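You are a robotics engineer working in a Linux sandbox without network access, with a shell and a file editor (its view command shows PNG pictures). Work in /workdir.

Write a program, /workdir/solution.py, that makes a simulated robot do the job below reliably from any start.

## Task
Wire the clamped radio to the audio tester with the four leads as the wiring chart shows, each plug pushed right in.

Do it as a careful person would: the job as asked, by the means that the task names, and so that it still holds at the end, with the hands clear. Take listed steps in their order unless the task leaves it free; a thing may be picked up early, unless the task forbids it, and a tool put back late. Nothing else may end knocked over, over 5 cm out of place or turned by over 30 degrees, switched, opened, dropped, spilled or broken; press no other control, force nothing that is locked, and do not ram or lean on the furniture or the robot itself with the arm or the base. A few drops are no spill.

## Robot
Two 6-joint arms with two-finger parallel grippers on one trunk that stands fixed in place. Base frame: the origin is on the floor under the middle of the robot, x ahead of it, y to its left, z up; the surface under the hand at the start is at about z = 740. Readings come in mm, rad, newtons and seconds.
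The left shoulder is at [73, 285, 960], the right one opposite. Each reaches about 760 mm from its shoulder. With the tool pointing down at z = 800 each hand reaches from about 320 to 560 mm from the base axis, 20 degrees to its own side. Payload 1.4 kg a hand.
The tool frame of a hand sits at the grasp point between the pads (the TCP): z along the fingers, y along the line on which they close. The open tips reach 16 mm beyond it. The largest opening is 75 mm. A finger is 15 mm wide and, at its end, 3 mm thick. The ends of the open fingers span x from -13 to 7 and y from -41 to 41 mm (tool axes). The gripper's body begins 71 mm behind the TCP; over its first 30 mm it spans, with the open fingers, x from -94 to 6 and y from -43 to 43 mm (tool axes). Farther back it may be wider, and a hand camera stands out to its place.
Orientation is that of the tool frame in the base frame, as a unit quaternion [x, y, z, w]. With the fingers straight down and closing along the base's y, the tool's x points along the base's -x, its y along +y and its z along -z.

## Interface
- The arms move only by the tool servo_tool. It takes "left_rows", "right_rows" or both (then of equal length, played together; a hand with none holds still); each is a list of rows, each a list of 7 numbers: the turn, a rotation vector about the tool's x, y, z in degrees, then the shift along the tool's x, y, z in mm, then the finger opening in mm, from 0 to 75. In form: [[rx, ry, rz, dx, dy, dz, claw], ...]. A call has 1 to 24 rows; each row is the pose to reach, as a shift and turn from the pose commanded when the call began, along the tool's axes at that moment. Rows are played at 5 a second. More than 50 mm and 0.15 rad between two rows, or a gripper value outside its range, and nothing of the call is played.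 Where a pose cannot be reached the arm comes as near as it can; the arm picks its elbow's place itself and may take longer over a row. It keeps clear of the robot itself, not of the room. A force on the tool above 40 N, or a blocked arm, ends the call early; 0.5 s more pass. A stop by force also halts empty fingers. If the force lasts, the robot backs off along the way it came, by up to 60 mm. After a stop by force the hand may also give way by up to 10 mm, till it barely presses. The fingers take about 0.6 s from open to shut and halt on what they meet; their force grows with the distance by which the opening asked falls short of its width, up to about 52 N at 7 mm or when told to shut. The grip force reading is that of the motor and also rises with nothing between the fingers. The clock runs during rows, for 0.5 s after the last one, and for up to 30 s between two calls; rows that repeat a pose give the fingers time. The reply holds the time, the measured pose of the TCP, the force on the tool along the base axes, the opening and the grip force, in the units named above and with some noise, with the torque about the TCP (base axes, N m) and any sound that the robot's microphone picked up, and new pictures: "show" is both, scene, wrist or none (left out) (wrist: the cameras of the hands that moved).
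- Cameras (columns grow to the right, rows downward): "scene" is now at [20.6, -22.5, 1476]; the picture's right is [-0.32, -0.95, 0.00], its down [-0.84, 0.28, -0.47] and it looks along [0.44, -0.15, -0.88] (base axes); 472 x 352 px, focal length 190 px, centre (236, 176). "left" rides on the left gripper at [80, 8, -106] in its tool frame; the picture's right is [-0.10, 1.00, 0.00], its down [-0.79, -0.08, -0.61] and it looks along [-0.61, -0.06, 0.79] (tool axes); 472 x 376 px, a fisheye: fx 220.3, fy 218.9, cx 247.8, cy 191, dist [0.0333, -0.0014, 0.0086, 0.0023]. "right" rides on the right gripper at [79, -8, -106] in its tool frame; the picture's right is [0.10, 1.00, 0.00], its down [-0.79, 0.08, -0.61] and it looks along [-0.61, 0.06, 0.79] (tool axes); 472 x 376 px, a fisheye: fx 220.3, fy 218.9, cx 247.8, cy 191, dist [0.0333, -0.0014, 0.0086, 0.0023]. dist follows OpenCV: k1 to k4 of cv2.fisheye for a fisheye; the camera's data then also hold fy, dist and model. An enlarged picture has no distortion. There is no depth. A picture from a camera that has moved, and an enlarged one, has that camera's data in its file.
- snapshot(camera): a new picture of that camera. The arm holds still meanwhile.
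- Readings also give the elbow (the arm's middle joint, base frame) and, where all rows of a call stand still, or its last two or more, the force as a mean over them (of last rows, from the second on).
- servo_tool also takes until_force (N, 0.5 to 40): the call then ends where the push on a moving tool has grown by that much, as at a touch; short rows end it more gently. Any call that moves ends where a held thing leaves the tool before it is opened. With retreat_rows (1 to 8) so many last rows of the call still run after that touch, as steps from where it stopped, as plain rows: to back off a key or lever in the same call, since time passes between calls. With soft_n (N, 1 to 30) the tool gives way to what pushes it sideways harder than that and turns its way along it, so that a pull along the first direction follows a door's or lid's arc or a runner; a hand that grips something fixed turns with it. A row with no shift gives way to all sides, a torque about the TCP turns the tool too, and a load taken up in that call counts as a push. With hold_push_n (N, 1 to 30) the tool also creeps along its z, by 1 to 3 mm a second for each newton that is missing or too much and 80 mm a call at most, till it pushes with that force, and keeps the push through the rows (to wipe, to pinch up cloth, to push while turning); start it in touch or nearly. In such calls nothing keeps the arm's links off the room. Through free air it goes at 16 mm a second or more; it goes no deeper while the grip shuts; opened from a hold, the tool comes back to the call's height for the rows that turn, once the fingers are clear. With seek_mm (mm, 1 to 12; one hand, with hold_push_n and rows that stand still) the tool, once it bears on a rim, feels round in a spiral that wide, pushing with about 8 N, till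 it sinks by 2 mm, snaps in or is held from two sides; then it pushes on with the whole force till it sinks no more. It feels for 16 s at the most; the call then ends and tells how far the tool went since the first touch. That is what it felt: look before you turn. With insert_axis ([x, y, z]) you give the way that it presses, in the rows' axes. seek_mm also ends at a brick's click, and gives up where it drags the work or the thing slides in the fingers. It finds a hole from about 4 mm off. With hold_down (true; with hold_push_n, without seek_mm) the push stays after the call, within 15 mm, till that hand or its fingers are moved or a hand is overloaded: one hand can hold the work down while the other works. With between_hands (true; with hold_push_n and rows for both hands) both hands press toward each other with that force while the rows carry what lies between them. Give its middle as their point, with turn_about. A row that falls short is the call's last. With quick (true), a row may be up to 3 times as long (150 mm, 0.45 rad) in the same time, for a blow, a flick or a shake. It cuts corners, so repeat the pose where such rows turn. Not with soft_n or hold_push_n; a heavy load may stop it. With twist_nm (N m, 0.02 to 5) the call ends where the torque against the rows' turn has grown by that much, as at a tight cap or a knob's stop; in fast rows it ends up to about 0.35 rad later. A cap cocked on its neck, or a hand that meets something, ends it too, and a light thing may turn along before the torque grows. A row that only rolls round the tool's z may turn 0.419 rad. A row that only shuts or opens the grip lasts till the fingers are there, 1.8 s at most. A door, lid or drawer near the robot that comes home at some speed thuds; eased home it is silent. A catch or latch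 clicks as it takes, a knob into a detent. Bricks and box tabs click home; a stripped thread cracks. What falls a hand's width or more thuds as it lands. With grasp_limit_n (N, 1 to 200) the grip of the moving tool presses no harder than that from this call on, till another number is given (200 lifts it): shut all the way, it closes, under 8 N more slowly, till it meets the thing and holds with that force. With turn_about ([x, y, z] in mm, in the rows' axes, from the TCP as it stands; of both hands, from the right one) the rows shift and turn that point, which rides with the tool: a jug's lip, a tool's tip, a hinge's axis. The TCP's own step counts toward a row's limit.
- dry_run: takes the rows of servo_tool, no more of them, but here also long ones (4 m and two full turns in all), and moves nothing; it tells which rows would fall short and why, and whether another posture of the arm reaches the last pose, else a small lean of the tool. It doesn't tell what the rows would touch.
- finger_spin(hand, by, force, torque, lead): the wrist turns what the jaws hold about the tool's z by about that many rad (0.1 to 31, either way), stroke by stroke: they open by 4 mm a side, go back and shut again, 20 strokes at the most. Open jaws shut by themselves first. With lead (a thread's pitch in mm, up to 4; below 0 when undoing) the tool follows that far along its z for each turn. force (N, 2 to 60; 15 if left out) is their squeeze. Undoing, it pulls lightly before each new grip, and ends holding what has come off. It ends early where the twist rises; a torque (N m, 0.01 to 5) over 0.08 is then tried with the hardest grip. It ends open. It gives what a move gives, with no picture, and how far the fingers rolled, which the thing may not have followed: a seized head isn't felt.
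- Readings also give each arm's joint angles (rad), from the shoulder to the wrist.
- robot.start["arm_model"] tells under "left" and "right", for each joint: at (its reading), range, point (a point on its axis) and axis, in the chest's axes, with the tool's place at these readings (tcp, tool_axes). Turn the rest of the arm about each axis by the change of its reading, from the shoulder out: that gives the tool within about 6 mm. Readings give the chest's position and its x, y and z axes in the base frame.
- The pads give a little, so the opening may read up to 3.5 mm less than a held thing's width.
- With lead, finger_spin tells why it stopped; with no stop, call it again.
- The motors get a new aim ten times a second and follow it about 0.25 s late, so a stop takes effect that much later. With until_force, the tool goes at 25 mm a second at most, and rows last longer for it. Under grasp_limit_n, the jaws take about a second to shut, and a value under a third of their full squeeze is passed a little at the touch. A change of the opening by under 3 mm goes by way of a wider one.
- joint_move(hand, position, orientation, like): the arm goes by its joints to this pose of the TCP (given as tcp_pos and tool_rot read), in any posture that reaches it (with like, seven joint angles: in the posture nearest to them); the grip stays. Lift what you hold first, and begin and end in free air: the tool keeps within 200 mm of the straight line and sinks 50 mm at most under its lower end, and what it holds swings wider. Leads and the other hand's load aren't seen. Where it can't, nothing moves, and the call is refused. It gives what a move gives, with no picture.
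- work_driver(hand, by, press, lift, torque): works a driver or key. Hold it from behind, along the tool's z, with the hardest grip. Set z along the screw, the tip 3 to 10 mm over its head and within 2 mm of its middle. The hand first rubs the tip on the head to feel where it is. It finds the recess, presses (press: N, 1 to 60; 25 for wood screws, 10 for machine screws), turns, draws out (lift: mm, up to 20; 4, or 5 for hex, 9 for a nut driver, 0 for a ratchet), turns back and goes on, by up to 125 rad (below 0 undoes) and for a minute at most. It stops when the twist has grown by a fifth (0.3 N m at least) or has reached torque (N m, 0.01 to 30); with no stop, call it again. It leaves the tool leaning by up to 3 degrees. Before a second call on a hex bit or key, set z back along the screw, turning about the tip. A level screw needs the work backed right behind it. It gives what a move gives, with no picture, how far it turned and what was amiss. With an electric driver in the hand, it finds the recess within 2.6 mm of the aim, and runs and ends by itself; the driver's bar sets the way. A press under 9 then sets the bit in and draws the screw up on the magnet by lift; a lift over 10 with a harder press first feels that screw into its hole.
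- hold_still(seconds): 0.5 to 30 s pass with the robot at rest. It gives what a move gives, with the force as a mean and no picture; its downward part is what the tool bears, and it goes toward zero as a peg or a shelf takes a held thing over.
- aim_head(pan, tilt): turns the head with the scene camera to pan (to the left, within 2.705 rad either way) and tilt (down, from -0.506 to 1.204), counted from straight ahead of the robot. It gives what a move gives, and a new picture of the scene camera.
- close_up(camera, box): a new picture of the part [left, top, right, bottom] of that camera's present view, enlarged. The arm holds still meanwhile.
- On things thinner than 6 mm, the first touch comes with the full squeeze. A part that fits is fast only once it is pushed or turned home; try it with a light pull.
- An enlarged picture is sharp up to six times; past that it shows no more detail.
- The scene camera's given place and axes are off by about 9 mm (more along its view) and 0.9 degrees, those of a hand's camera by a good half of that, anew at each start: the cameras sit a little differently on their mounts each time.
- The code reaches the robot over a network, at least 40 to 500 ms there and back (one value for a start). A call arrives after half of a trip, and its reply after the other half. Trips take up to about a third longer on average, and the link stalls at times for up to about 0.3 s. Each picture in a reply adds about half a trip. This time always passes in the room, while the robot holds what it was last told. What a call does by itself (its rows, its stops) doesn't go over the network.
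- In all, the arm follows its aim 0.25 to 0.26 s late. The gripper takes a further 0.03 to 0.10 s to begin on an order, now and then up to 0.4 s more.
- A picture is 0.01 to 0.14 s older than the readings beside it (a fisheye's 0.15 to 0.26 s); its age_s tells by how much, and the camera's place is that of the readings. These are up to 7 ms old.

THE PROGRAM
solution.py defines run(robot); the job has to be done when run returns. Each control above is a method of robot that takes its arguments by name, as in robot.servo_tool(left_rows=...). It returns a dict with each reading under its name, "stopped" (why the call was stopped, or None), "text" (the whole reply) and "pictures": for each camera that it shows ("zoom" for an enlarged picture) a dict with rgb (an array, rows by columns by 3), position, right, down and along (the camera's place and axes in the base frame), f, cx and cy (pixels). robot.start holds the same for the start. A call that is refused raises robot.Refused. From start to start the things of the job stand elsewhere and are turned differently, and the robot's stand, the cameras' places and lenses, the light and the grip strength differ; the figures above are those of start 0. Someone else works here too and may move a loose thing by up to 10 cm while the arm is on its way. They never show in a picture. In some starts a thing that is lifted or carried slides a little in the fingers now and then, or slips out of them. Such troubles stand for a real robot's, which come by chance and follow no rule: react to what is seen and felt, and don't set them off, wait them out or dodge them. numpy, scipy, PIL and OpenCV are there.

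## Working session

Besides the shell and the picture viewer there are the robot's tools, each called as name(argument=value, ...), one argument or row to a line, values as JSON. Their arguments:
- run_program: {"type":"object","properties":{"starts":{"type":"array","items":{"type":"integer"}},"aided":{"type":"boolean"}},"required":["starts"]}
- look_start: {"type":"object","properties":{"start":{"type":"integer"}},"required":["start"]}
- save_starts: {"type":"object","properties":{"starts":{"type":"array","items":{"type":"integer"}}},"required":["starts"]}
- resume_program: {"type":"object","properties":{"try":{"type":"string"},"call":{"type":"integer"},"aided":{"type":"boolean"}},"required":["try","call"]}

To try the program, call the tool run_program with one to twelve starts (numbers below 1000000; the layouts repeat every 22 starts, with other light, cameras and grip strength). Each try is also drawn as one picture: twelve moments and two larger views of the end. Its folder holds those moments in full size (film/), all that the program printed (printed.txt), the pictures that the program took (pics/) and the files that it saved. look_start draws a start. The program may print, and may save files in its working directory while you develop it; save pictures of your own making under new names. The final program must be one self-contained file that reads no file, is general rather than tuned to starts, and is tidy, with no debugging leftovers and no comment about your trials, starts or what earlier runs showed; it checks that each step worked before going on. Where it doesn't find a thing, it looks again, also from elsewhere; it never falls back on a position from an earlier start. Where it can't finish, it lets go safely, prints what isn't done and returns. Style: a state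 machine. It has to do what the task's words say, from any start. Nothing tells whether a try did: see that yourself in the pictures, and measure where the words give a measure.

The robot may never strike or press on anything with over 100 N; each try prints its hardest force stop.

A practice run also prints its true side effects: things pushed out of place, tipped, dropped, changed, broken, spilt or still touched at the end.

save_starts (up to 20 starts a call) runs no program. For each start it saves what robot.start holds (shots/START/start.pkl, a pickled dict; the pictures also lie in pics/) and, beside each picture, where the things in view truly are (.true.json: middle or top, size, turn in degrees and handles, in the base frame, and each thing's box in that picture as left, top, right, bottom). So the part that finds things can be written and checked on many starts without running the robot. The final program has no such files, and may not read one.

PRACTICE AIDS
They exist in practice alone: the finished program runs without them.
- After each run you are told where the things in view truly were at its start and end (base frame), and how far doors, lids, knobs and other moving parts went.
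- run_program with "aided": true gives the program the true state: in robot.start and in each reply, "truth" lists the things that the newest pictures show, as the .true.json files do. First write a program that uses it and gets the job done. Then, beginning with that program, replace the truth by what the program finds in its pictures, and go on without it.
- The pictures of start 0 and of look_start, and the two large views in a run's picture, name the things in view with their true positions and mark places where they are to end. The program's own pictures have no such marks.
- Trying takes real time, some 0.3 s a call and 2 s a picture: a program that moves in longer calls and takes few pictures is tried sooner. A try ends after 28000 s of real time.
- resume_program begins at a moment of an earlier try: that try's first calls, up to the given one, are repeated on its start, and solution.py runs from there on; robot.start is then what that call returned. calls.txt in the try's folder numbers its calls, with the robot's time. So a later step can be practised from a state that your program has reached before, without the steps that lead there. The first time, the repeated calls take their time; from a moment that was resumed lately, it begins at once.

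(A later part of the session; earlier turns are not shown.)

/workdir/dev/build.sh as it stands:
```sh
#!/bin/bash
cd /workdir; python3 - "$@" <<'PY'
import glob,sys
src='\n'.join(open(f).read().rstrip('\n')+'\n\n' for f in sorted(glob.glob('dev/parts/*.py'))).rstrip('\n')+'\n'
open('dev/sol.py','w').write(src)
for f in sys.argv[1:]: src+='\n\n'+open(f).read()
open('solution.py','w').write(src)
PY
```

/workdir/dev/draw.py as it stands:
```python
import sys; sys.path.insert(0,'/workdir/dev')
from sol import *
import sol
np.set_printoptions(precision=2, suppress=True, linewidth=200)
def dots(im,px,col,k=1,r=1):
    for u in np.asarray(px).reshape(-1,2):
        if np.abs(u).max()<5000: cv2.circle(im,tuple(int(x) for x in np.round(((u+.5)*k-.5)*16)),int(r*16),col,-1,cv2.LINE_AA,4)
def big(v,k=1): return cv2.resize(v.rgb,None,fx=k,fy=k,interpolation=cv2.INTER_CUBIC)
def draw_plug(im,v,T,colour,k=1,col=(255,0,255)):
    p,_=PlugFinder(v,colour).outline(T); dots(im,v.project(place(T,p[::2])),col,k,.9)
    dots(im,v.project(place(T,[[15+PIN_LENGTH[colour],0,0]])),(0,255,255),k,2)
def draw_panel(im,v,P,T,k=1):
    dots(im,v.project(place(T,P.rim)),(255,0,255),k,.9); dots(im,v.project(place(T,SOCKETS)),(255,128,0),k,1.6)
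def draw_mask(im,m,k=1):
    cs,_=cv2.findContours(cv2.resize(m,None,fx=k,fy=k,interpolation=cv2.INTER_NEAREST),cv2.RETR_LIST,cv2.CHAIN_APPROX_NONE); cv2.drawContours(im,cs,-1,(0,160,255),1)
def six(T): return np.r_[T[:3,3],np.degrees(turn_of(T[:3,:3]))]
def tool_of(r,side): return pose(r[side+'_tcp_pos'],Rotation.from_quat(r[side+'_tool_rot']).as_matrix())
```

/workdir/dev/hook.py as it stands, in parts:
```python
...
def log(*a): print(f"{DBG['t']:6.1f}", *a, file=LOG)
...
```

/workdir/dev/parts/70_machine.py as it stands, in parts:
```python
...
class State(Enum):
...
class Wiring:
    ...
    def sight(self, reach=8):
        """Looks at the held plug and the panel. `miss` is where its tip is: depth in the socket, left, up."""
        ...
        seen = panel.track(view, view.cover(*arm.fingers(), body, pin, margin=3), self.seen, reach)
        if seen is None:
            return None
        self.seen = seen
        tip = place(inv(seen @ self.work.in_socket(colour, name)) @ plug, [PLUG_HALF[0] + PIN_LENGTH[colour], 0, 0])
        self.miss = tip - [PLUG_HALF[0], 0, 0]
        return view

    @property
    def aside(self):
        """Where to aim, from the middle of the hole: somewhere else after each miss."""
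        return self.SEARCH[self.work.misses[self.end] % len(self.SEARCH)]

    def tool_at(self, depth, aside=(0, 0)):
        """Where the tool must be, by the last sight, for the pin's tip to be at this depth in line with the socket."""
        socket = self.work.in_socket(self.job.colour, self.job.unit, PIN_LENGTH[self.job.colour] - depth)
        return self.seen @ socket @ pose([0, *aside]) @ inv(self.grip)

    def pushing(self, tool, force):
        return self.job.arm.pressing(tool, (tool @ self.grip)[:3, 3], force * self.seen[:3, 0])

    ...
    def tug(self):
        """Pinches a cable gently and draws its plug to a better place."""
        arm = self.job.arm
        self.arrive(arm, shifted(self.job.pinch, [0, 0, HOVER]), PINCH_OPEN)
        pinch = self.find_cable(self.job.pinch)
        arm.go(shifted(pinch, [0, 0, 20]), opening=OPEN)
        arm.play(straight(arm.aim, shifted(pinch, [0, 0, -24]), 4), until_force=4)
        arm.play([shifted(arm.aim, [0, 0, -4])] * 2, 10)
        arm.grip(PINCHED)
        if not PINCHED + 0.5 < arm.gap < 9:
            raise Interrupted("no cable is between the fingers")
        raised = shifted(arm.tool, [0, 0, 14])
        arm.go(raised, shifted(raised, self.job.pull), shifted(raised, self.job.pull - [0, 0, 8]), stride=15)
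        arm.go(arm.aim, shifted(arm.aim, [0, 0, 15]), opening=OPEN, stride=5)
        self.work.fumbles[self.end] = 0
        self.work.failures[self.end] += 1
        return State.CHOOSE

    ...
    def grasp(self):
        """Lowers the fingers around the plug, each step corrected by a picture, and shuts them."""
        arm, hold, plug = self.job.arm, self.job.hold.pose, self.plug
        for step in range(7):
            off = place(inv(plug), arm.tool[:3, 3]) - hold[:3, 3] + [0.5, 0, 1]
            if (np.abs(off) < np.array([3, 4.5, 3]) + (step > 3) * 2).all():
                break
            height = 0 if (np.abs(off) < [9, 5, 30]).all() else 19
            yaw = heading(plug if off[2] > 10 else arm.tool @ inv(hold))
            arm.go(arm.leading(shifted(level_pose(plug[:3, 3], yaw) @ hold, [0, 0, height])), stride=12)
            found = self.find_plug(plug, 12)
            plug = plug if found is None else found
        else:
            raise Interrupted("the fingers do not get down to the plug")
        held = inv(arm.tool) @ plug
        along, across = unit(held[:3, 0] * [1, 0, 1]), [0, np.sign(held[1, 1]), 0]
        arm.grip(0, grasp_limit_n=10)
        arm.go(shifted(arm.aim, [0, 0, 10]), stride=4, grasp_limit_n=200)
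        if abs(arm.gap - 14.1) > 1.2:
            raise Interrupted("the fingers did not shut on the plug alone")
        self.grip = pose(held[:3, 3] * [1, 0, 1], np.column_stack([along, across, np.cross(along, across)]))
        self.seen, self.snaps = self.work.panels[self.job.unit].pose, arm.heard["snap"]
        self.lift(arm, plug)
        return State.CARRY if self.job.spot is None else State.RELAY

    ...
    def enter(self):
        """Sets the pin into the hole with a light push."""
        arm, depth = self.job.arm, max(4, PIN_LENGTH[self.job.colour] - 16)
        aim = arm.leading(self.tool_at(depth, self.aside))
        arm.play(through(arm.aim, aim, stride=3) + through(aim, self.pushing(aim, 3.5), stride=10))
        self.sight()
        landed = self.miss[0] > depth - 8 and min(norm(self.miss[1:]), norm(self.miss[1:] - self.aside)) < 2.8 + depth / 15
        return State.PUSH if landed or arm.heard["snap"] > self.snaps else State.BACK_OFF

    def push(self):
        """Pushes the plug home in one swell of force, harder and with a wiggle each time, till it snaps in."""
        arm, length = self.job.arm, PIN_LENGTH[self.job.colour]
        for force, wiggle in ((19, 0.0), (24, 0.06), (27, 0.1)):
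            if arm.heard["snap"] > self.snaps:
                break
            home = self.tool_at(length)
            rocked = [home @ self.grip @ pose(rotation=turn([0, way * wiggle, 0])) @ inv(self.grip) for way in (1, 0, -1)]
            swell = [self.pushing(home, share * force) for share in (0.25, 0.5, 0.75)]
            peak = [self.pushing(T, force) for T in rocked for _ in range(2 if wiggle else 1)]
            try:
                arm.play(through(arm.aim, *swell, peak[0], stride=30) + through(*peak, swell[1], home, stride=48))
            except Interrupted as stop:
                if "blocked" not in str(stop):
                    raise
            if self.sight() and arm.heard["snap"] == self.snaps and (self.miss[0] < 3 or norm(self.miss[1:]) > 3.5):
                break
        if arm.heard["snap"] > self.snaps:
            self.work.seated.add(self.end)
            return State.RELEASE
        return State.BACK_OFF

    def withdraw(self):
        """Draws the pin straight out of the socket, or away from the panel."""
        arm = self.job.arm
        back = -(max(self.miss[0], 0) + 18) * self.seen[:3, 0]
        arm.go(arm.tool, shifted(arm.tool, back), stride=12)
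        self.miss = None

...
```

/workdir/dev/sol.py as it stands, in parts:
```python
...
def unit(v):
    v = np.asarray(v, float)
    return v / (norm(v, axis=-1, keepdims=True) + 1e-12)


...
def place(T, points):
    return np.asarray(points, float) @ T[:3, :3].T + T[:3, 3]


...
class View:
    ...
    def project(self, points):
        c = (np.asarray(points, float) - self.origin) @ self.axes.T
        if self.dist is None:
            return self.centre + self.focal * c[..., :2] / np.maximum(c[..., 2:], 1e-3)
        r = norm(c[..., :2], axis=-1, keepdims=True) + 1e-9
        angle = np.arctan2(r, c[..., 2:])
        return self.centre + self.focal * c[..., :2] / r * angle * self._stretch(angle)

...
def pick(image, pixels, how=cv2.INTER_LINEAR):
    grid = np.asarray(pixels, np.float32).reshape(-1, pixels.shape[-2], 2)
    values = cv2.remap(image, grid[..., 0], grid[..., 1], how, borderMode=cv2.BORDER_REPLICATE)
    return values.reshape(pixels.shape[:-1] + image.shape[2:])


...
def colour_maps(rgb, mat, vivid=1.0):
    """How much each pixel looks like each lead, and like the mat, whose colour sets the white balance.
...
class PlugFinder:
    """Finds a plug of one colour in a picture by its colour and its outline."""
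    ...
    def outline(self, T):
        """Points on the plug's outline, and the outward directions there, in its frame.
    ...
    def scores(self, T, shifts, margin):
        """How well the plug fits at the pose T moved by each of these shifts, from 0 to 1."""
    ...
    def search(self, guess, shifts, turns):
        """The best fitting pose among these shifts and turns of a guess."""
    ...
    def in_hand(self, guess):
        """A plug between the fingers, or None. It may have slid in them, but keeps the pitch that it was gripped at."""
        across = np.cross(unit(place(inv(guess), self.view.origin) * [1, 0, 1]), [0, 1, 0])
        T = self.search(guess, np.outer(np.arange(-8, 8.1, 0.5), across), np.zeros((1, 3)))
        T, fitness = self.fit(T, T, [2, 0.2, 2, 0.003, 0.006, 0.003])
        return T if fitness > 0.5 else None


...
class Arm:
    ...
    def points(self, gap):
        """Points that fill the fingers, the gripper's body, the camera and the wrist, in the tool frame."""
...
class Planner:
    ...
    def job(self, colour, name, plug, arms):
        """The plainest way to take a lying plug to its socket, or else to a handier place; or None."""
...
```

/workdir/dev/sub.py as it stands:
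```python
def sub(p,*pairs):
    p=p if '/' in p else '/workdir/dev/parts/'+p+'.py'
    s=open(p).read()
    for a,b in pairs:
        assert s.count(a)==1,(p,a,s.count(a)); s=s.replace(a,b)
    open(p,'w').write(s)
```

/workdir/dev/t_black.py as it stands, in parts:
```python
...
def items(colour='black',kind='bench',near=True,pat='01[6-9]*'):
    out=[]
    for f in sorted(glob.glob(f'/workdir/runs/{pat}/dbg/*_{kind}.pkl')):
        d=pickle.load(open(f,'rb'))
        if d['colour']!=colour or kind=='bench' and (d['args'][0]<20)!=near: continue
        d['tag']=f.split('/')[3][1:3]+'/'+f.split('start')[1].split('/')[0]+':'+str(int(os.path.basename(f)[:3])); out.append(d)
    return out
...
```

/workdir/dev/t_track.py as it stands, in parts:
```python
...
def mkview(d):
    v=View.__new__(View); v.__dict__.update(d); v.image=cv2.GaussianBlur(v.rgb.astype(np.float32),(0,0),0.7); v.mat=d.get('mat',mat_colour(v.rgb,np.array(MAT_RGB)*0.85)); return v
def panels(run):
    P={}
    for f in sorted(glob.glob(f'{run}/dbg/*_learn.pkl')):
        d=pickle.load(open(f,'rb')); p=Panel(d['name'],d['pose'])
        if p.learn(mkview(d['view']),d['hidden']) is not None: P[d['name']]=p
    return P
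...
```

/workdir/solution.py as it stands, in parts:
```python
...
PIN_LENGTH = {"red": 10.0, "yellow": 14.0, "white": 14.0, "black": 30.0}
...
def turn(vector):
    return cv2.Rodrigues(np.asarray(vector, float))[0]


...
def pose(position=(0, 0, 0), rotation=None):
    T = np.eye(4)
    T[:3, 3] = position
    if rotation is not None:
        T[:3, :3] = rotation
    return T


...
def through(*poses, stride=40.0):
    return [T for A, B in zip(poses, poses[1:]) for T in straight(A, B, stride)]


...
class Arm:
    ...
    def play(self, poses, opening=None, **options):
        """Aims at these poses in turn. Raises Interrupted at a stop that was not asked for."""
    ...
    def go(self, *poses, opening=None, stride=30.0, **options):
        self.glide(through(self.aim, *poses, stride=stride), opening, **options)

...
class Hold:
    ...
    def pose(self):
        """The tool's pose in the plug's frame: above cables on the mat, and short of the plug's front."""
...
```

View /workdir/tmp/a.png

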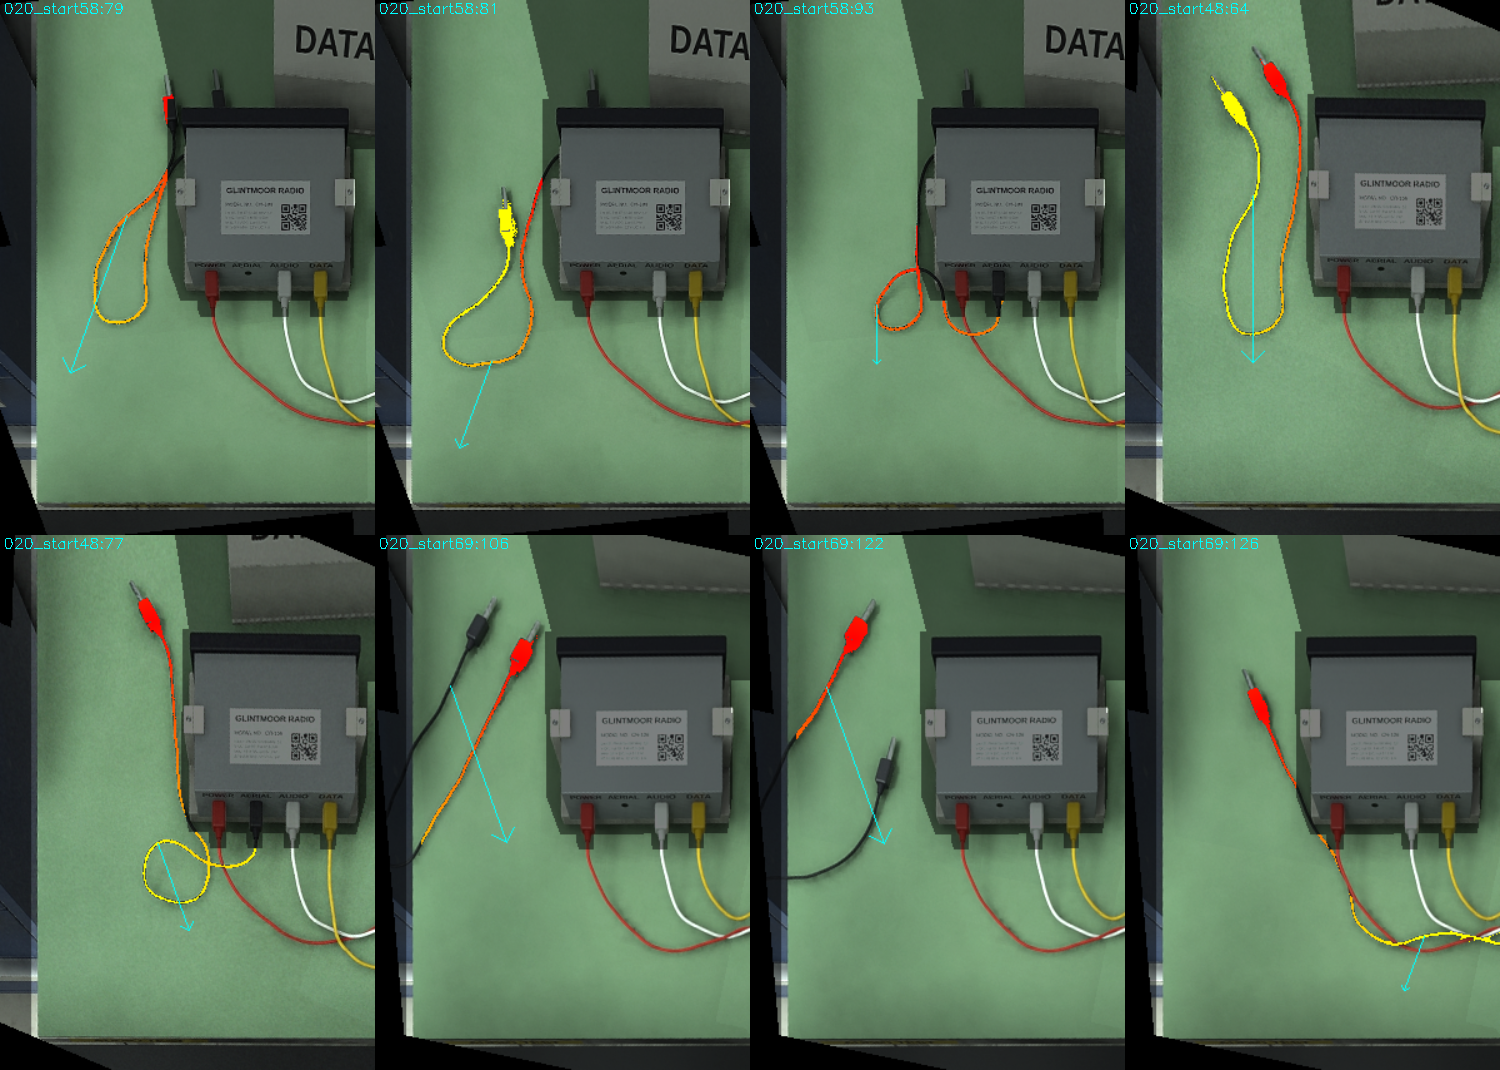

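```bash
cd /workdir; python3 - <<'EOF'
import sys,re; sys.path.insert(0,'dev')
from sub import sub
sub('60_plan',
('''self.pulls(arm, pinch, end, room, points[k] if anchor is None else anchor, tethers[k]), 1)]''','''self.pulls(arm, pinch, end, along[k], room, points[k] if anchor is None else anchor, tethers[k]), 1)]'''),
('''def pulls(self, arm, pinch, end, room, anchor, tether):''','''def pulls(self, arm, pinch, end, trailing, room, anchor, tether):'''),
('''            slack = norm(tail - hand)
''','''            slack = max(norm(tail - hand), 0.9 * trailing)
'''))
EOF
bash dev/build.sh dev/hook.py; cat dev/gt.py | head -50; python3 dev/gt.py 020; time python3 dev/t_chain.py
```

```text
import sys; sys.path.insert(0,'/workdir/dev')
from t_track import *
import re
def truth_pose(line,colour):
    m=re.search(r'true (\S+) (\S+) (\S+) yaw (\S+) tilt (\S+)',line)
    if not m: return None
    x,y,z,yaw,tilt=map(float,m.groups())
    T=pose([x+.5,y+(.5 if y>0 else -.5)*0,z],turn([0,0,np.radians(yaw)])@turn([0,-np.radians(tilt-90),0])); T[0,3]=x
    return T@pose([-(PIN_LENGTH[colour]-12)/2,0,0])
def hand_set(pats):
    out=[]
    for run in sorted(sum((glob.glob('/workdir/runs/'+p+'*') for p in pats),[])):
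        L=open(run+'/log.txt').read().split('\n'); lay=pickle.load(open(sorted(glob.glob(run+'/dbg/*layout.pkl'))[0],'rb')); socks=lay['sockets']
        cen={'radio':[],'tester':[]}; job=None; last=None
        for l in L:
            m=re.search(r'JOB (\w+) (\w+) -> (\w+)',l)
            if m: job=m.groups()
            if ' miss ' in l: last=l
            if l.endswith('RELEASE') and truth_pose(last,job[0]) is not None: cen[job[2]].append(truth_pose(last,job[0])[:3,3]+[15,0,0]-SOCKETS[socks[job[2]][job[0]]])
        P={k:pose([*np.median(v,0)[:2],785.7]) for k,v in cen.items() if v}
        first=None
        for i,l in enumerate(L):
            m=re.search(r'JOB (\w+) (\w+) -> (\w+)',l)
            if m: job=m.groups(); first=None; benches=[]; hold=re.search(r'lean (\S+) roll (\S+)',l)
            m=re.search(r'\[(\d+)\] bench',l)
            if m: benches.append(f'{run}/dbg/{int(m.group(1)):03d}_bench.pkl')
            m=re.search(r'\[(\d+)\] hand',l)
            if not m: continue
            n=int(m.group(1)); d=pickle.load(open(f'{run}/dbg/{n:03d}_hand.pkl','rb'))
            g=inv(d['tool'])@d['guess']; isfirst=first is None
            if isfirst: first=g; prev=None
            GT=None; f=f'{run}/dbg/{n+1:03d}_sight.pkl'
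            if os.path.exists(f) and job[2] in P and truth_pose(l,job[0]) is not None:
                s=pickle.load(open(f,'rb'))
                if s['T'] is not None: GT=s['T']@inv(P[job[2]])@truth_pose(l,job[0]); prev=inv(d['tool'])@GT
            out.append(dict(run=run.split('/')[-1],n=n,d=d,colour=job[0],side=job[1],first=isfirst,guess=d['tool']@first,GT=GT,job=job,benches=list(benches),hold=hold and hold.groups()))
    return out
def err(T,GT,colour):
    tip=[15+PIN_LENGTH[colour],0,0]; D=inv(GT)@T
    return np.r_[place(D,tip)-tip,np.degrees(np.arcsin(D[2,0]))]
if __name__=='__main__':
    S=hand_set(sys.argv[1:]); pickle.dump(S,open('/workdir/tmp/hands.pkl','wb'))
    for c in COLOURS:
        for name,key in(('guess',lambda s:s['guess']),('fit',lambda s:s['d']['T'])):
            E=np.array([err(key(s),s['GT'],c) for s in S if s['colour']==c and s['GT'] is not None and s['first'] and key(s) is not None])
            print(c,name,len(E),'median',np.median(E,0).round(1),'mad',(1.48*np.median(np.abs(E-np.median(E,0)),0)).round(1),'max',np.abs(E).max(0).round(1))
red guess 8 median [-0.1 -0.5  2.4 -1.8] mad [2.3 1.9 1.8 1.7] max [4.  3.1 3.8 3.5]
red fit 8 median [ 0.9 -0.5  1.7 -1.8] mad [2.7 1.7 0.8 1.5] max [4.6 3.  3.9 3.4]
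yellow guess 8 median [-1.1  0.2  1.2 -2.7] mad [2.  1.1 2.1 0.9] max [4.8 1.5 6.  4.2]
yellow fit 8 median [-0.4  0.2  2.  -2.7] mad [2.4 1.  0.8 0.9] max [2.4 1.4 3.8 4.1]
white guess 9 median [ 1.  -0.1  1.6 -2.1] mad [0.9 1.5 3.3 0.6] max [4.2 2.2 6.3 4. ]
white fit 9 median [ 1.  -0.1  1.9 -2.2] mad [1.3 1.1 1.9 0.6] max [2.6 2.2 9.4 4. ]
black guess 6 median [ 0.1  0.1  0.9 -0.5] mad [3.6 0.8 1.9 0.6] max [4.7 3.2 6.6 3. ]
black fit 6 median [-1.4  0.1  2.8 -0.4] mad [3.3 0.7 2.  0.3] max [4.5 3.2 4.3 2.9]
red guess        8 med [-0.1 -0.5  2.4 -1.8] rms [2.2 1.6 2.5 1.1] max [4.  3.1 3.8 3.5]
red fit          8 med [ 0.8 -0.5  1.7 -1.8] rms [2.5 1.6 2.1 1.1] max [4.6 3.  3.9 3.4]
   fitness [0.771 0.788 0.811 0.835 0.844]
yellow guess     8 med [-1.6  0.2  1.3 -3.1] rms [2.5 0.9 2.7 1.2] max [4.8 1.5 6.  4.2]
yellow fit       8 med [-0.6  0.2  2.  -3. ] rms [1.8 0.9 2.5 1.1] max [2.5 1.4 3.8 4.1]
   fitness [0.756 0.79  0.791 0.795 0.825]
white guess      9 med [ 1.5 -0.2  1.1 -2.1] rms [2.3 1.2 3.5 1.1] max [4.2 2.2 6.3 4. ]
white fit        9 med [ 1.2 -0.1  1.9 -2.2] rms [1.6 1.2 3.9 1.1] max [2.6 2.2 9.3 4. ]
   fitness [0.525 0.615 0.669 0.696 0.752]
black guess      6 med [ 0.1  0.1  0.9 -0.5] rms [2.9 1.5 3.7 1.5] max [4.7 3.2 6.6 3. ]
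black fit        6 med [-1.8  0.1  2.9 -0.4] rms [2.7 1.5 3.4 1.5] max [4.5 3.2 4.3 2.9]
   fitness [0.571 0.703 0.714 0.726 0.733]
20/48:8 white ('35', '-21') [ 0.8 -2.2  4.7 -1.9] [ 0.2 -2.2  4.2 -1.9] [0.87 0.79]
20/48:18 white ('35', '0') [-2.4 -0.1  3.3 -1.4] [-1.7 -0.1  3.3 -1.3] [0.77 0.73]
20/48:28 yellow ('35', '0') [-4.8  1.5  3.1 -1.6] [-2.5  1.2  2.8 -1.6] [0.69 0.89]
20/48:38 yellow ('35', '0') [-2.6 -1.4  3.3 -2.2] [-1.2 -1.4  3.5 -2.1] [0.62 0.89]
20/48:48 red ('35', '0') [-3.2 -0.   3.8 -1.7] [-2.3 -0.   2.8 -1.6] [0.65 0.89]
20/48:58 red ('35', '0') [-0.3 -3.1  3.5 -0.4] [ 0.8 -3.   3.9 -0.5] [0.65 0.92]
20/48:71 black ('30', '-21') [0.1 3.2 6.6 0. ] [-2.8  3.2  4.3 -0.3] [0.69 0.74]
20/58:10 white ('20', '-21') [ 3.   0.2  4.7 -2.1] [ 1.4  0.2  2.3 -2.2] [0.63 0.76]
20/58:21 white ('45', '0') [ 1.6  0.5  1.1 -1.7] [ 2.1  0.5  1.9 -1.8] [0.81 0.9 ]
20/58:49 yellow ('35', '0') [ 0.3  0.2  0.8 -1.8] [ 1.2  0.4  2.  -1.9] [0.82 0.88]
20/58:59 red ('35', '0') [-0.3  2.1  1.7 -2.4] [ 0.4  2.2  1.8 -2.4] [0.81 0.9 ]
20/58:87 black ('35', '-7') [ 0.2  1.   2.9 -0.1] [-3.   0.9  4.1 -0.1] [0.76 0.7 ]
20/67:39 yellow ('35', '0') [ 0.2  0.4 -0.1 -3.4] [ 2.4  0.1  2.  -3.3] [0.69 0.9 ]
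20/67:73 black ('35', '7') [-4.7 -1.6  1.4 -3. ] [-4.5 -1.6  4.  -2.9] [0.73 0.72]
20/67:87 black ('35', '21') [-2.1  0.1 -5.4 -0.4] [-0.9 -0.1 -3.7 -0.3] [0.74 0.67]
20/69:34 yellow ('40', '-21') [-3.6 -1.1  6.  -4.2] [-2.1 -1.4  3.8 -4.1] [0.75 0.95]
20/69:58 white ('35', '0') [ 2.2 -0.2  1.1 -2.4] [ 2.2  0.1  3.2 -2.4] [0.7  0.84]
20/69:72 white ('35', '0') [ 1.9  1.  -3.7  0.6] [ 0.6  0.7 -9.3  0.5] [0.37 0.68]
20/69:99 white ('25', '0') [-4.2 -1.7  6.3 -2.3] [-0.6 -1.9  1.7 -2.4] [0.48 0.75]
real	0m14.231s
user	0m15.434s
sys	0m2.494s
```

```bash
cd /workdir; cat > /tmp/dbg.py <<'EOF'
import sys; sys.path.insert(0,'/workdir/dev')
from t_track import *
ims=[]
for n in (72,94,99):
    d=pickle.load(open(glob.glob(f'/workdir/runs/020_start69*/dbg/{n:03d}_hand.pkl')[0],'rb')); v=mkview(d['view']); F=PlugFinder(v,'white'); g=d['guess']
    across=np.cross(unit(place(inv(g),v.origin)*[1,0,1]),[0,1,0]); s=np.arange(-8,8.1,0.5)
    print(n,across.round(2),dict(zip(s.tolist(),F.scores(g,np.outer(s,across),1.5).round(2).tolist())))
    T=F.in_hand(g); print(F.quality)
    im=v.rgb.copy(); im[F.covered>0]//=2
    dots(im,v.project(place(g,F.outline(g)[0])),(0,255,255),1,.8)
    if T is not None: dots(im,v.project(place(T,F.outline(T)[0])),(255,0,255),1,.8)
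    ims.append(im); ims.append(np.dstack([(np.clip((F.inner-3.5)/2,0,1)*255).astype(np.uint8),(F.fill*255).astype(np.uint8),F.covered*255]))
cv2.imwrite('/workdir/tmp/a.png',np.vstack([np.hstack(ims[0::2]),np.hstack(ims[1::2])])[:,:,::-1])
EOF
python3 /tmp/dbg.py
```

```text
72 [-0.32  0.   -0.95] {-8.0: 0.3400000035762787, -7.5: 0.30000001192092896, -7.0: 0.28999999165534973, -6.5: 0.3100000023841858, -6.0: 0.33000001311302185, -5.5: 0.3199999928474426, -5.0: 0.4099999964237213, -4.5: 0.4399999976158142, -4.0: 0.5, -3.5: 0.5400000214576721, -3.0: 0.6200000047683716, -2.5: 0.6499999761581421, -2.0: 0.6399999856948853, -1.5: 0.6700000166893005, -1.0: 0.6800000071525574, -0.5: 0.6600000262260437, 0.0: 0.6499999761581421, 0.5: 0.6600000262260437, 1.0: 0.6499999761581421, 1.5: 0.6499999761581421, 2.0: 0.6399999856948853, 2.5: 0.6399999856948853, 3.0: 0.6600000262260437, 3.5: 0.6600000262260437, 4.0: 0.6499999761581421, 4.5: 0.699999988079071, 5.0: 0.7200000286102295, 5.5: 0.7300000190734863, 6.0: 0.7300000190734863, 6.5: 0.7200000286102295, 7.0: 0.75, 7.5: 0.7200000286102295, 8.0: 0.6899999976158142}
(np.float64(0.3309090909090909), np.float32(0.70419526))
94 [-0.49  0.   -0.87] {-8.0: 0.4000000059604645, -7.5: 0.47999998927116394, -7.0: 0.46000000834465027, -6.5: 0.4399999976158142, -6.0: 0.4399999976158142, -5.5: 0.41999998688697815, -5.0: 0.4399999976158142, -4.5: 0.4099999964237213, -4.0: 0.4099999964237213, -3.5: 0.4300000071525574, -3.0: 0.4699999988079071, -2.5: 0.5099999904632568, -2.0: 0.5600000023841858, -1.5: 0.5699999928474426, -1.0: 0.6499999761581421, -0.5: 0.6600000262260437, 0.0: 0.6399999856948853, 0.5: 0.6200000047683716, 1.0: 0.5899999737739563, 1.5: 0.5600000023841858, 2.0: 0.5400000214576721, 2.5: 0.550000011920929, 3.0: 0.5400000214576721, 3.5: 0.550000011920929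, 4.0: 0.5400000214576721, 4.5: 0.5400000214576721, 5.0: 0.5199999809265137, 5.5: 0.5299999713897705, 6.0: 0.5299999713897705, 6.5: 0.5199999809265137, 7.0: 0.5299999713897705, 7.5: 0.5199999809265137, 8.0: 0.5400000214576721}
(np.float64(0.4271186440677966), np.float32(0.6346353))
99 [-0.5   0.   -0.87] {-8.0: 0.4000000059604645, -7.5: 0.38999998569488525, -7.0: 0.4099999964237213, -6.5: 0.4399999976158142, -6.0: 0.46000000834465027, -5.5: 0.5299999713897705, -5.0: 0.550000011920929, -4.5: 0.5400000214576721, -4.0: 0.5400000214576721, -3.5: 0.5299999713897705, -3.0: 0.550000011920929, -2.5: 0.5799999833106995, -2.0: 0.6000000238418579, -1.5: 0.6299999952316284, -1.0: 0.6899999976158142, -0.5: 0.7400000095367432, 0.0: 0.7200000286102295, 0.5: 0.7200000286102295, 1.0: 0.7900000214576721, 1.5: 0.8100000023841858, 2.0: 0.7900000214576721, 2.5: 0.7699999809265137, 3.0: 0.7200000286102295, 3.5: 0.7300000190734863, 4.0: 0.6499999761581421, 4.5: 0.6299999952316284, 5.0: 0.6100000143051147, 5.5: 0.5899999737739563, 6.0: 0.6200000047683716, 6.5: 0.6299999952316284, 7.0: 0.6399999856948853, 7.5: 0.6200000047683716, 8.0: 0.6100000143051147}
(np.float64(0.4819672131147541), np.float32(0.74845517))
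```

View /workdir/tmp/a.png

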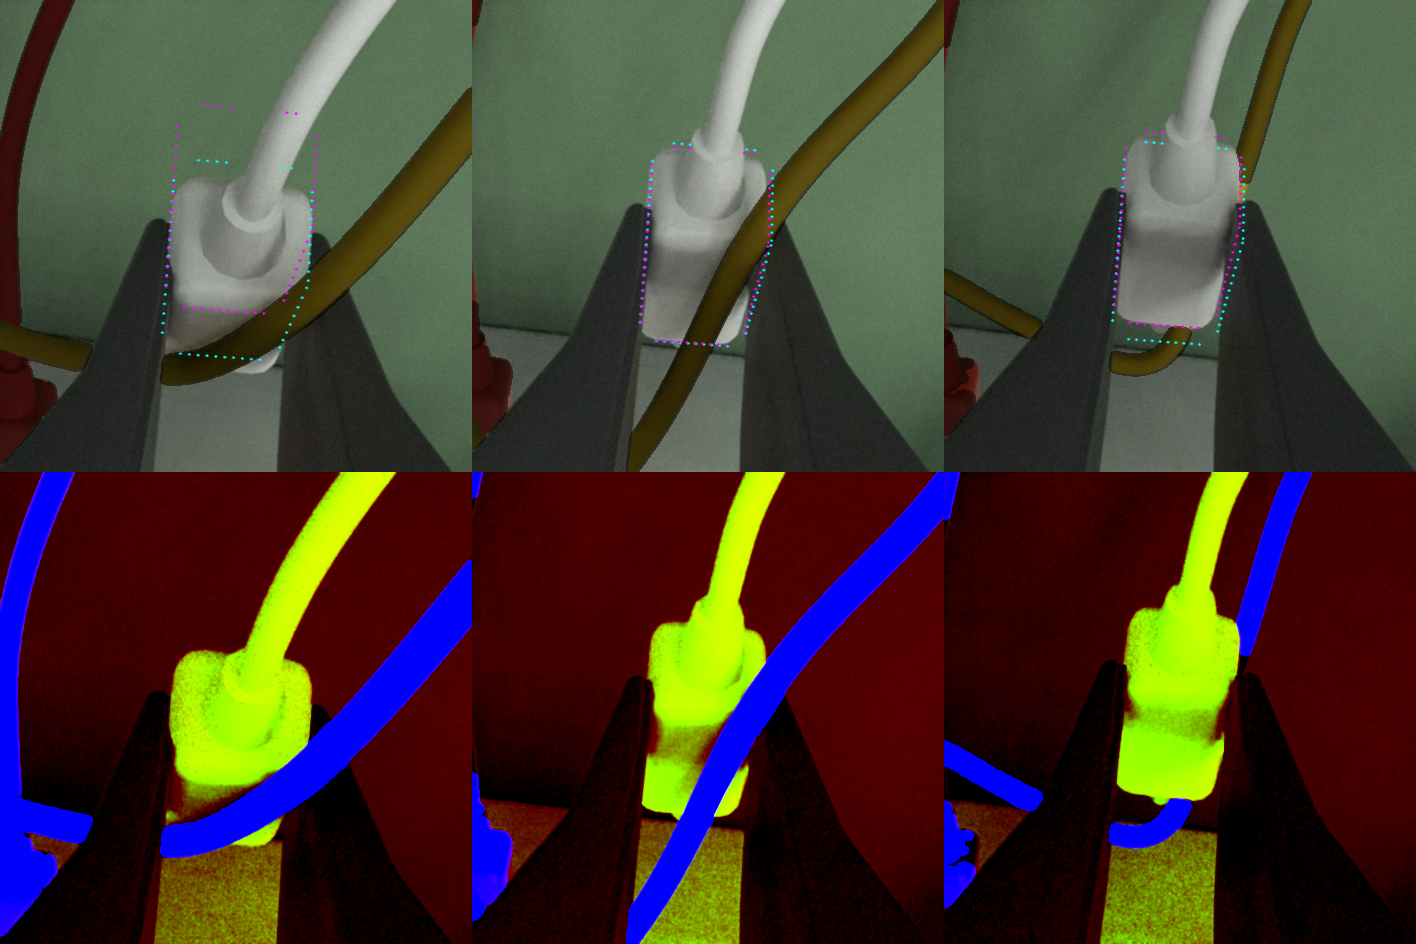

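```bash
cd /workdir; python3 - <<'EOF'
import sys,re; sys.path.insert(0,'dev')
from sub import sub
sub('40_plug',
('''        edge *= pick(self.skin, inside) * (1 - pick(self.spill, outside))
''','''        edge = edge * pick(self.skin, inside) * (1 - pick(self.spill, outside)) - pick(self.bare, inside)
'''),
('''        maps = colour_maps(view.image, view.mat)
        others =''','''        self.bare = (maps["mat"] * (1 - self.skin) * (colour != "black")).astype(np.float32)
        maps = colour_maps(view.image, view.mat)
        others ='''))
EOF
bash dev/build.sh dev/hook.py; python3 /tmp/dbg.py | cut -c1-100;  python3 dev/t_chain.py | grep -v "^20/[456][78]"; for c in white red yellow black; do for k in near far; do echo -n "$c $k "; PAT='020*' python3 dev/t_black.py $c $k; done; done
```

```text
72 [-0.32  0.   -0.95] {-8.0: 0.3100000023841858, -7.5: 0.2800000011920929, -7.0: 0.2300000041723251
(np.float64(0.539622641509434), np.float32(0.6478975))
94 [-0.49  0.   -0.87] {-8.0: 0.3199999928474426, -7.5: 0.41999998688697815, -7.0: 0.370000004768371
(np.float64(0.4271186440677966), np.float32(0.6346353))
99 [-0.5   0.   -0.87] {-8.0: 0.25999999046325684, -7.5: 0.23999999463558197, -7.0: 0.25999999046325
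(np.float64(0.4819672131147541), np.float32(0.74773574))
red guess        8 med [-0.2 -0.5  2.4 -1.9] rms [2.2 1.6 2.5 1.1] max [4.  3.1 3.8 3.5]
red fit          8 med [ 0.7 -0.5  1.7 -1.9] rms [2.5 1.6 2.1 1.1] max [4.6 3.  3.9 3.4]
   fitness [0.771 0.783 0.788 0.835 0.844]
yellow guess     8 med [-1.6  0.2  1.3 -3.1] rms [2.5 0.9 2.7 1.2] max [4.8 1.5 6.  4.2]
yellow fit       8 med [-0.6  0.2  2.  -3. ] rms [1.8 0.9 2.5 1.1] max [2.5 1.4 3.8 4.1]
   fitness [0.756 0.781 0.79  0.791 0.795]
white guess      9 med [ 1.5 -0.2  1.1 -1.9] rms [2.  1.2 3.4 1.1] max [3.  2.2 5.5 4. ]
white fit        9 med [ 1.4 -0.1  1.9 -2. ] rms [1.8 1.2 2.5 1.1] max [2.6 2.2 4.2 4. ]
   fitness [0.605 0.669 0.694 0.696 0.752]
black guess      6 med [ 0.1  0.1  0.9 -0.5] rms [2.9 1.5 3.7 1.5] max [4.7 3.2 6.6 3. ]
black fit        6 med [-1.8  0.1  2.9 -0.4] rms [2.7 1.5 3.4 1.5] max [4.5 3.2 4.3 2.9]
   fitness [0.571 0.703 0.714 0.726 0.733]
20/69:34 yellow ('40', '-21') [-3.6 -1.1  6.  -4.2] [-2.1 -1.4  3.8 -4.1] [0.75 0.95]
20/69:58 white ('35', '0') [ 2.2 -0.2  1.1 -2.4] [ 2.2  0.1  3.2 -2.4] [0.7  0.84]
20/69:72 white ('35', '0') [ 1.7  1.  -3.7  0.4] [ 2.6  1.2 -2.2  0.4] [0.56 0.65]
white near 25 none 3 fitness [0.47 0.62 0.84]
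white far 10 none 0 fitness [0.59 0.67 0.85]
red near 21 none 0 fitness [0.84 0.85 0.92]
red far 8 none 0 fitness [0.78 0.79 0.82]
yellow near 18 none 0 fitness [0.84 0.86 0.93]
yellow far 9 none 0 fitness [0.83 0.84 0.88]
black near 35 none 3 fitness [0.24 0.76 0.89]
black far 12 none 0 fitness [0.65 0.7  0.73]
```

```bash
cd /workdir; PAT='020*' python3 dev/t_black.py white near
```

```text
25 none 3 fitness [0.47 0.62 0.84]
```

View /workdir/tmp/a.png

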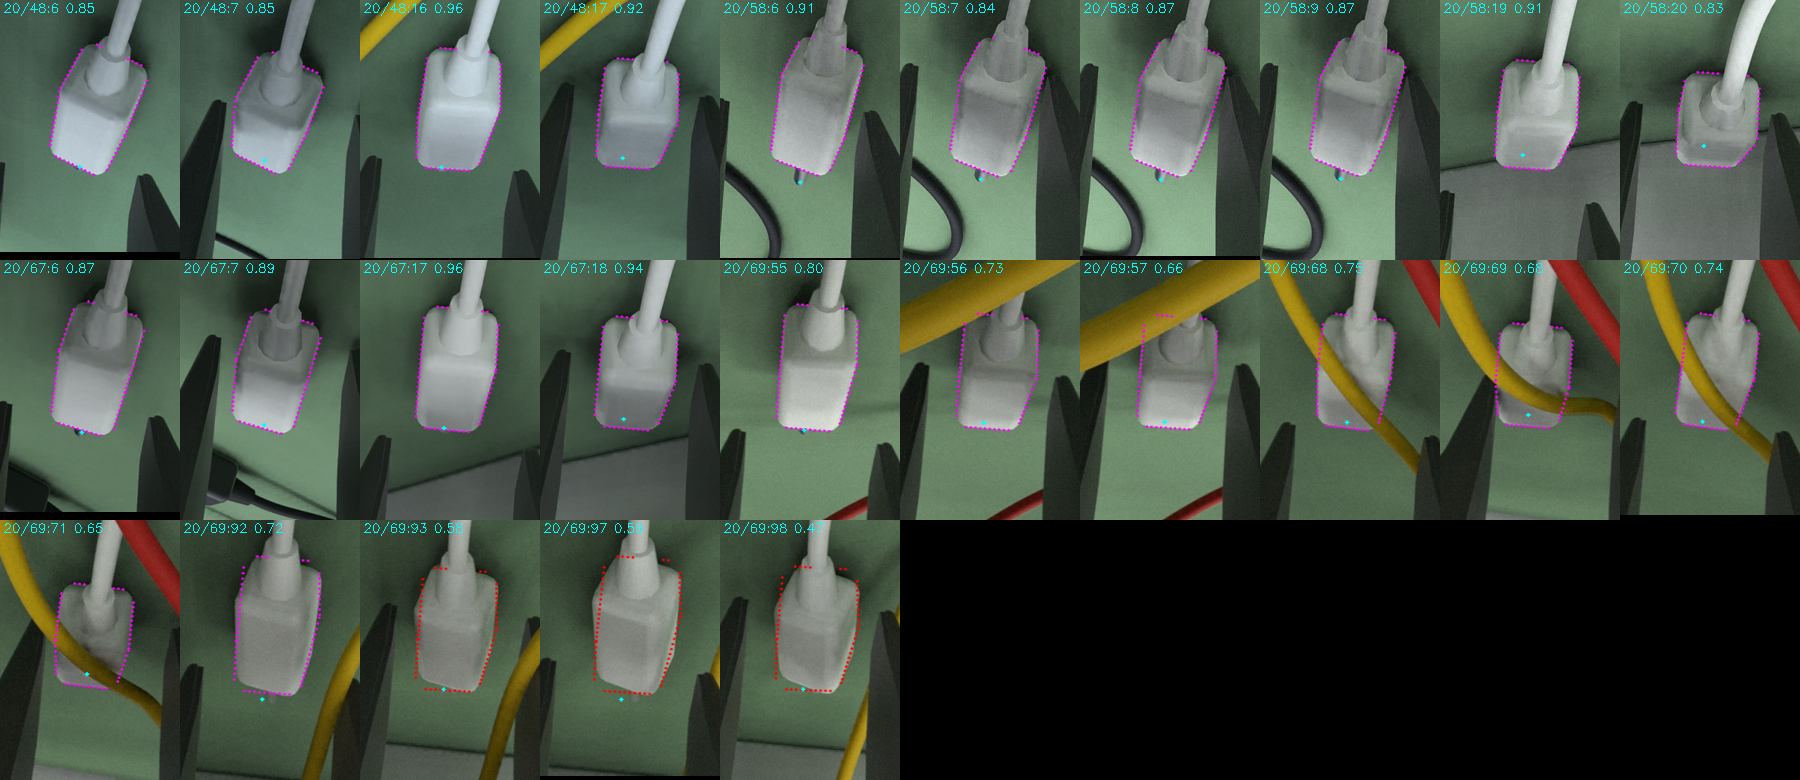

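```bash
cd /workdir; cat > dev/t_depth.py <<'EOF'
import glob,re,sys
for run in sorted(glob.glob('runs/'+sys.argv[1])):
    out={'radio':[],'tester':[]}; job=last=None; blocked=False; pushes=0
    for l in open(run+'/log.txt'):
        m=re.search(r'JOB (\w+) (\w+) -> (\w+)',l)
        if m: job=m.groups()
        if l.strip().endswith('PUSH'): blocked=False; pushes=0
        if 'blocked' in l: blocked=True
        if ' miss ' in l: last=l; pushes+=1
        if l.strip().endswith('RELEASE'):
            d=float(re.search(r'miss \[\s*(\S+)',last).group(1)); t=re.search(r'true (\S+) (\S+) (\S+) yaw (\S+) tilt (\S+)',last)
            L={'red':10,'yellow':14,'white':14,'black':30}[job[0]]
            out[job[2]].append(f"{job[0][0]} {d-L:+.1f} "+(f"x{int(t.group(1))+dict(red=2,black=-8).get(job[0],0)} t{t.group(5)}" if t else '')+'B'*blocked+'+'*(pushes-1))
    print(run[5:],' | '.join(k[0].upper()+': '+', '.join(v) for k,v in out.items()))
EOF
python3 dev/t_depth.py '01[89]*'; python3 dev/t_depth.py '020*'; cat runs/020_start69/printed.txt | tail -5
```

```text
018_start23 R: w +0.4 x439 t93+, y +0.8 x439 t92+, r +3.7 x438 t92+ | T: w +1.9 x439 t91, y -1.2 x438 t90B+, r +0.9 x438 t93
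018_start25 R: w +0.5 x438 t93, r +0.2 x438 t93, y -0.8 x438 t93 | T: w +1.0 x439 t92, r +0.8 x438 t87, y -0.5 x439 t91, b +1.4 x439 t91
018_start29 R: y -1.8 x488 t92B+, w -0.9 x488 t93, r -1.5 x488 t96, b +1.5 x489 t90+ | T: y +1.6 x489 t92, w -0.3 x489 t91, r +0.7 x488 t93, b -2.0 x489 t90+
018_start34 R: w -1.9 x489 t92, r +1.0 x488 t92 | T: y +0.2 x489 t92, w +0.6 x489 t93, r -0.2 x488 t94
019_start36 R: w +1.5 x439 t91, y -2.5 x437 t93, r +1.7 x439 t92 | T: w +0.6 x439 t91, y -0.7 x439 t92, r -1.3 x438 t93
019_start45 R: w +1.2 x438 t93, y +0.8 x438 t93, r +3.5 x439 t88 | T: w +1.6 x439 t91, y +0.1 x439 t92, r +1.4 x439 t92, b +2.0 x439 t89B++
019_start47 R: y -0.7 x439 t92, r +0.4 x438 t92, w +0.3 x439 t92 | T: r +1.7 x439 t91, y -0.5 x439 t91, w -1.3 x438 t94+, b +2.8 x439 t88B+
019_start56 R: y +1.8 x489 t90, w +1.6 x489 t91, r +0.6 x489 t92, b -0.5 x488 t91 | T: y +0.9 x489 t91, w -0.3 x489 t91, r +0.9 x488 t93, b +1.2 x488 t89B+
020_start48 R: w +0.9 x439 t92, y +0.6 x439 t92, r +1.8 x439 t91, b +1.2 x439 t89 | T: w +1.1 x439 t92, y +0.8 x439 t92, r +0.3 x438 t92
020_start58 R: w +0.3 x439 t91, y -0.7 x439 t94+, r +0.4 x438 t92, b +1.2 x439 t90 | T: w +0.4 x439 t92, y -1.7 x439 t92, r -1.4 x438 t92
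020_start67 R: w +0.6 x438 t93, y +0.3 x437 t93, r +1.7 x439 t91, b +1.2 x439 t90+ | T: w +0.3 x439 t92, y -0.8 x439 t92, r -0.8 x438 t92, b -4.8 x436 t89B+
020_start69 R: r +0.7 x438 t92, y -2.6 x439 t93+, w -0.1 x439 t92, b +1.5 x439 t90 | T: r +0.2 x439 t91, y -1.8 x438 t92, w -5.2 x435 t87B+, b +0.6 x439 t91
BACK_OFF: the plug does not go in
CARRY: the plug is not seen in the fingers
GRASP: stopped in row 2 (left hand): the force on the tool passed its limit at 40 N (the readings are from after the stop); the commanded pose is now the measured one
GRASP: the fingers did not shut on the plug alone
CARRY: the plug sits too far back in the fingers
```

```bash
cd /workdir; python3 - <<'EOF'
import sys,re; sys.path.insert(0,'dev')
from sub import sub
s=open('dev/parts/70_machine.py').read()
a=s.index('    def push(self):'); b=s.index('    def withdraw(self):')
s=s[:a]+'''    def press(self, force, wiggle=0.0):
        """Pushes the plug toward home in one swell of force. Tells whether the force ebbed as gently as it rose."""
        arm, home = self.job.arm, self.tool_at(PIN_LENGTH[self.job.colour])
        rocked = [home @ self.grip @ pose(rotation=turn([0, way * wiggle, 0])) @ inv(self.grip) for way in (1, 0, -1)]
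        swell = [self.pushing(home, share * force) for share in (0.25, 0.5, 0.75)]
        peak = [self.pushing(T, force) for T in rocked for _ in range(2 if wiggle else 1)]
        try:
            arm.play(through(arm.aim, *swell, peak[0], stride=30) + through(*peak, swell[1], home, stride=48))
        except Interrupted as stop:
            if "blocked" not in str(stop):
                raise
            return False
        return True

    def push(self):
        """Pushes harder and with a wiggle each time till the plug snaps in, and checks that it stays right in."""
        length = PIN_LENGTH[self.job.colour]
        for force, wiggle in ((19, 0.0), (24, 0.06), (27, 0.1)):
            gentle = self.press(force, wiggle)
            seen = self.sight()
            if self.snapped or seen and (self.miss[0] < 3 or norm(self.miss[1:]) > 3.5):
                break
        for force in (19, 21):
            if self.snapped and not (gentle and self.miss[0] > length - 2):
                gentle = self.press(force)
                seen = self.sight()
        if not self.snapped or seen and self.miss[0] < length - 4.5:
            return State.BACK_OFF
        self.work.seated.add(self.end)
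        return State.RELEASE

'''+s[b:]
open('dev/parts/70_machine.py','w').write(s)
sub('70_machine',
('''landed or arm.heard["snap"] > self.snaps else''','''landed or self.snapped else'''),
('''    def tool_at(self''','''    @property
    def snapped(self):
        return self.job.arm.heard["snap"] > self.snaps

    def tool_at(self'''),
('''        self.seen, self.snaps = self.work.panels[self.job.unit].pose, arm.heard["snap"]
''','''        self.seen = self.work.panels[self.job.unit].pose
'''),
('''        self.work.fumbles[self.end] = 0
        arm.go(self.work.socket''','''        self.work.fumbles[self.end], self.snaps = 0, arm.heard["snap"]
        arm.go(self.work.socket'''))
EOF
bash dev/build.sh dev/hook.py; python3 -m pyflakes solution.py 2>/dev/null | head
```

```text
(no output)
```

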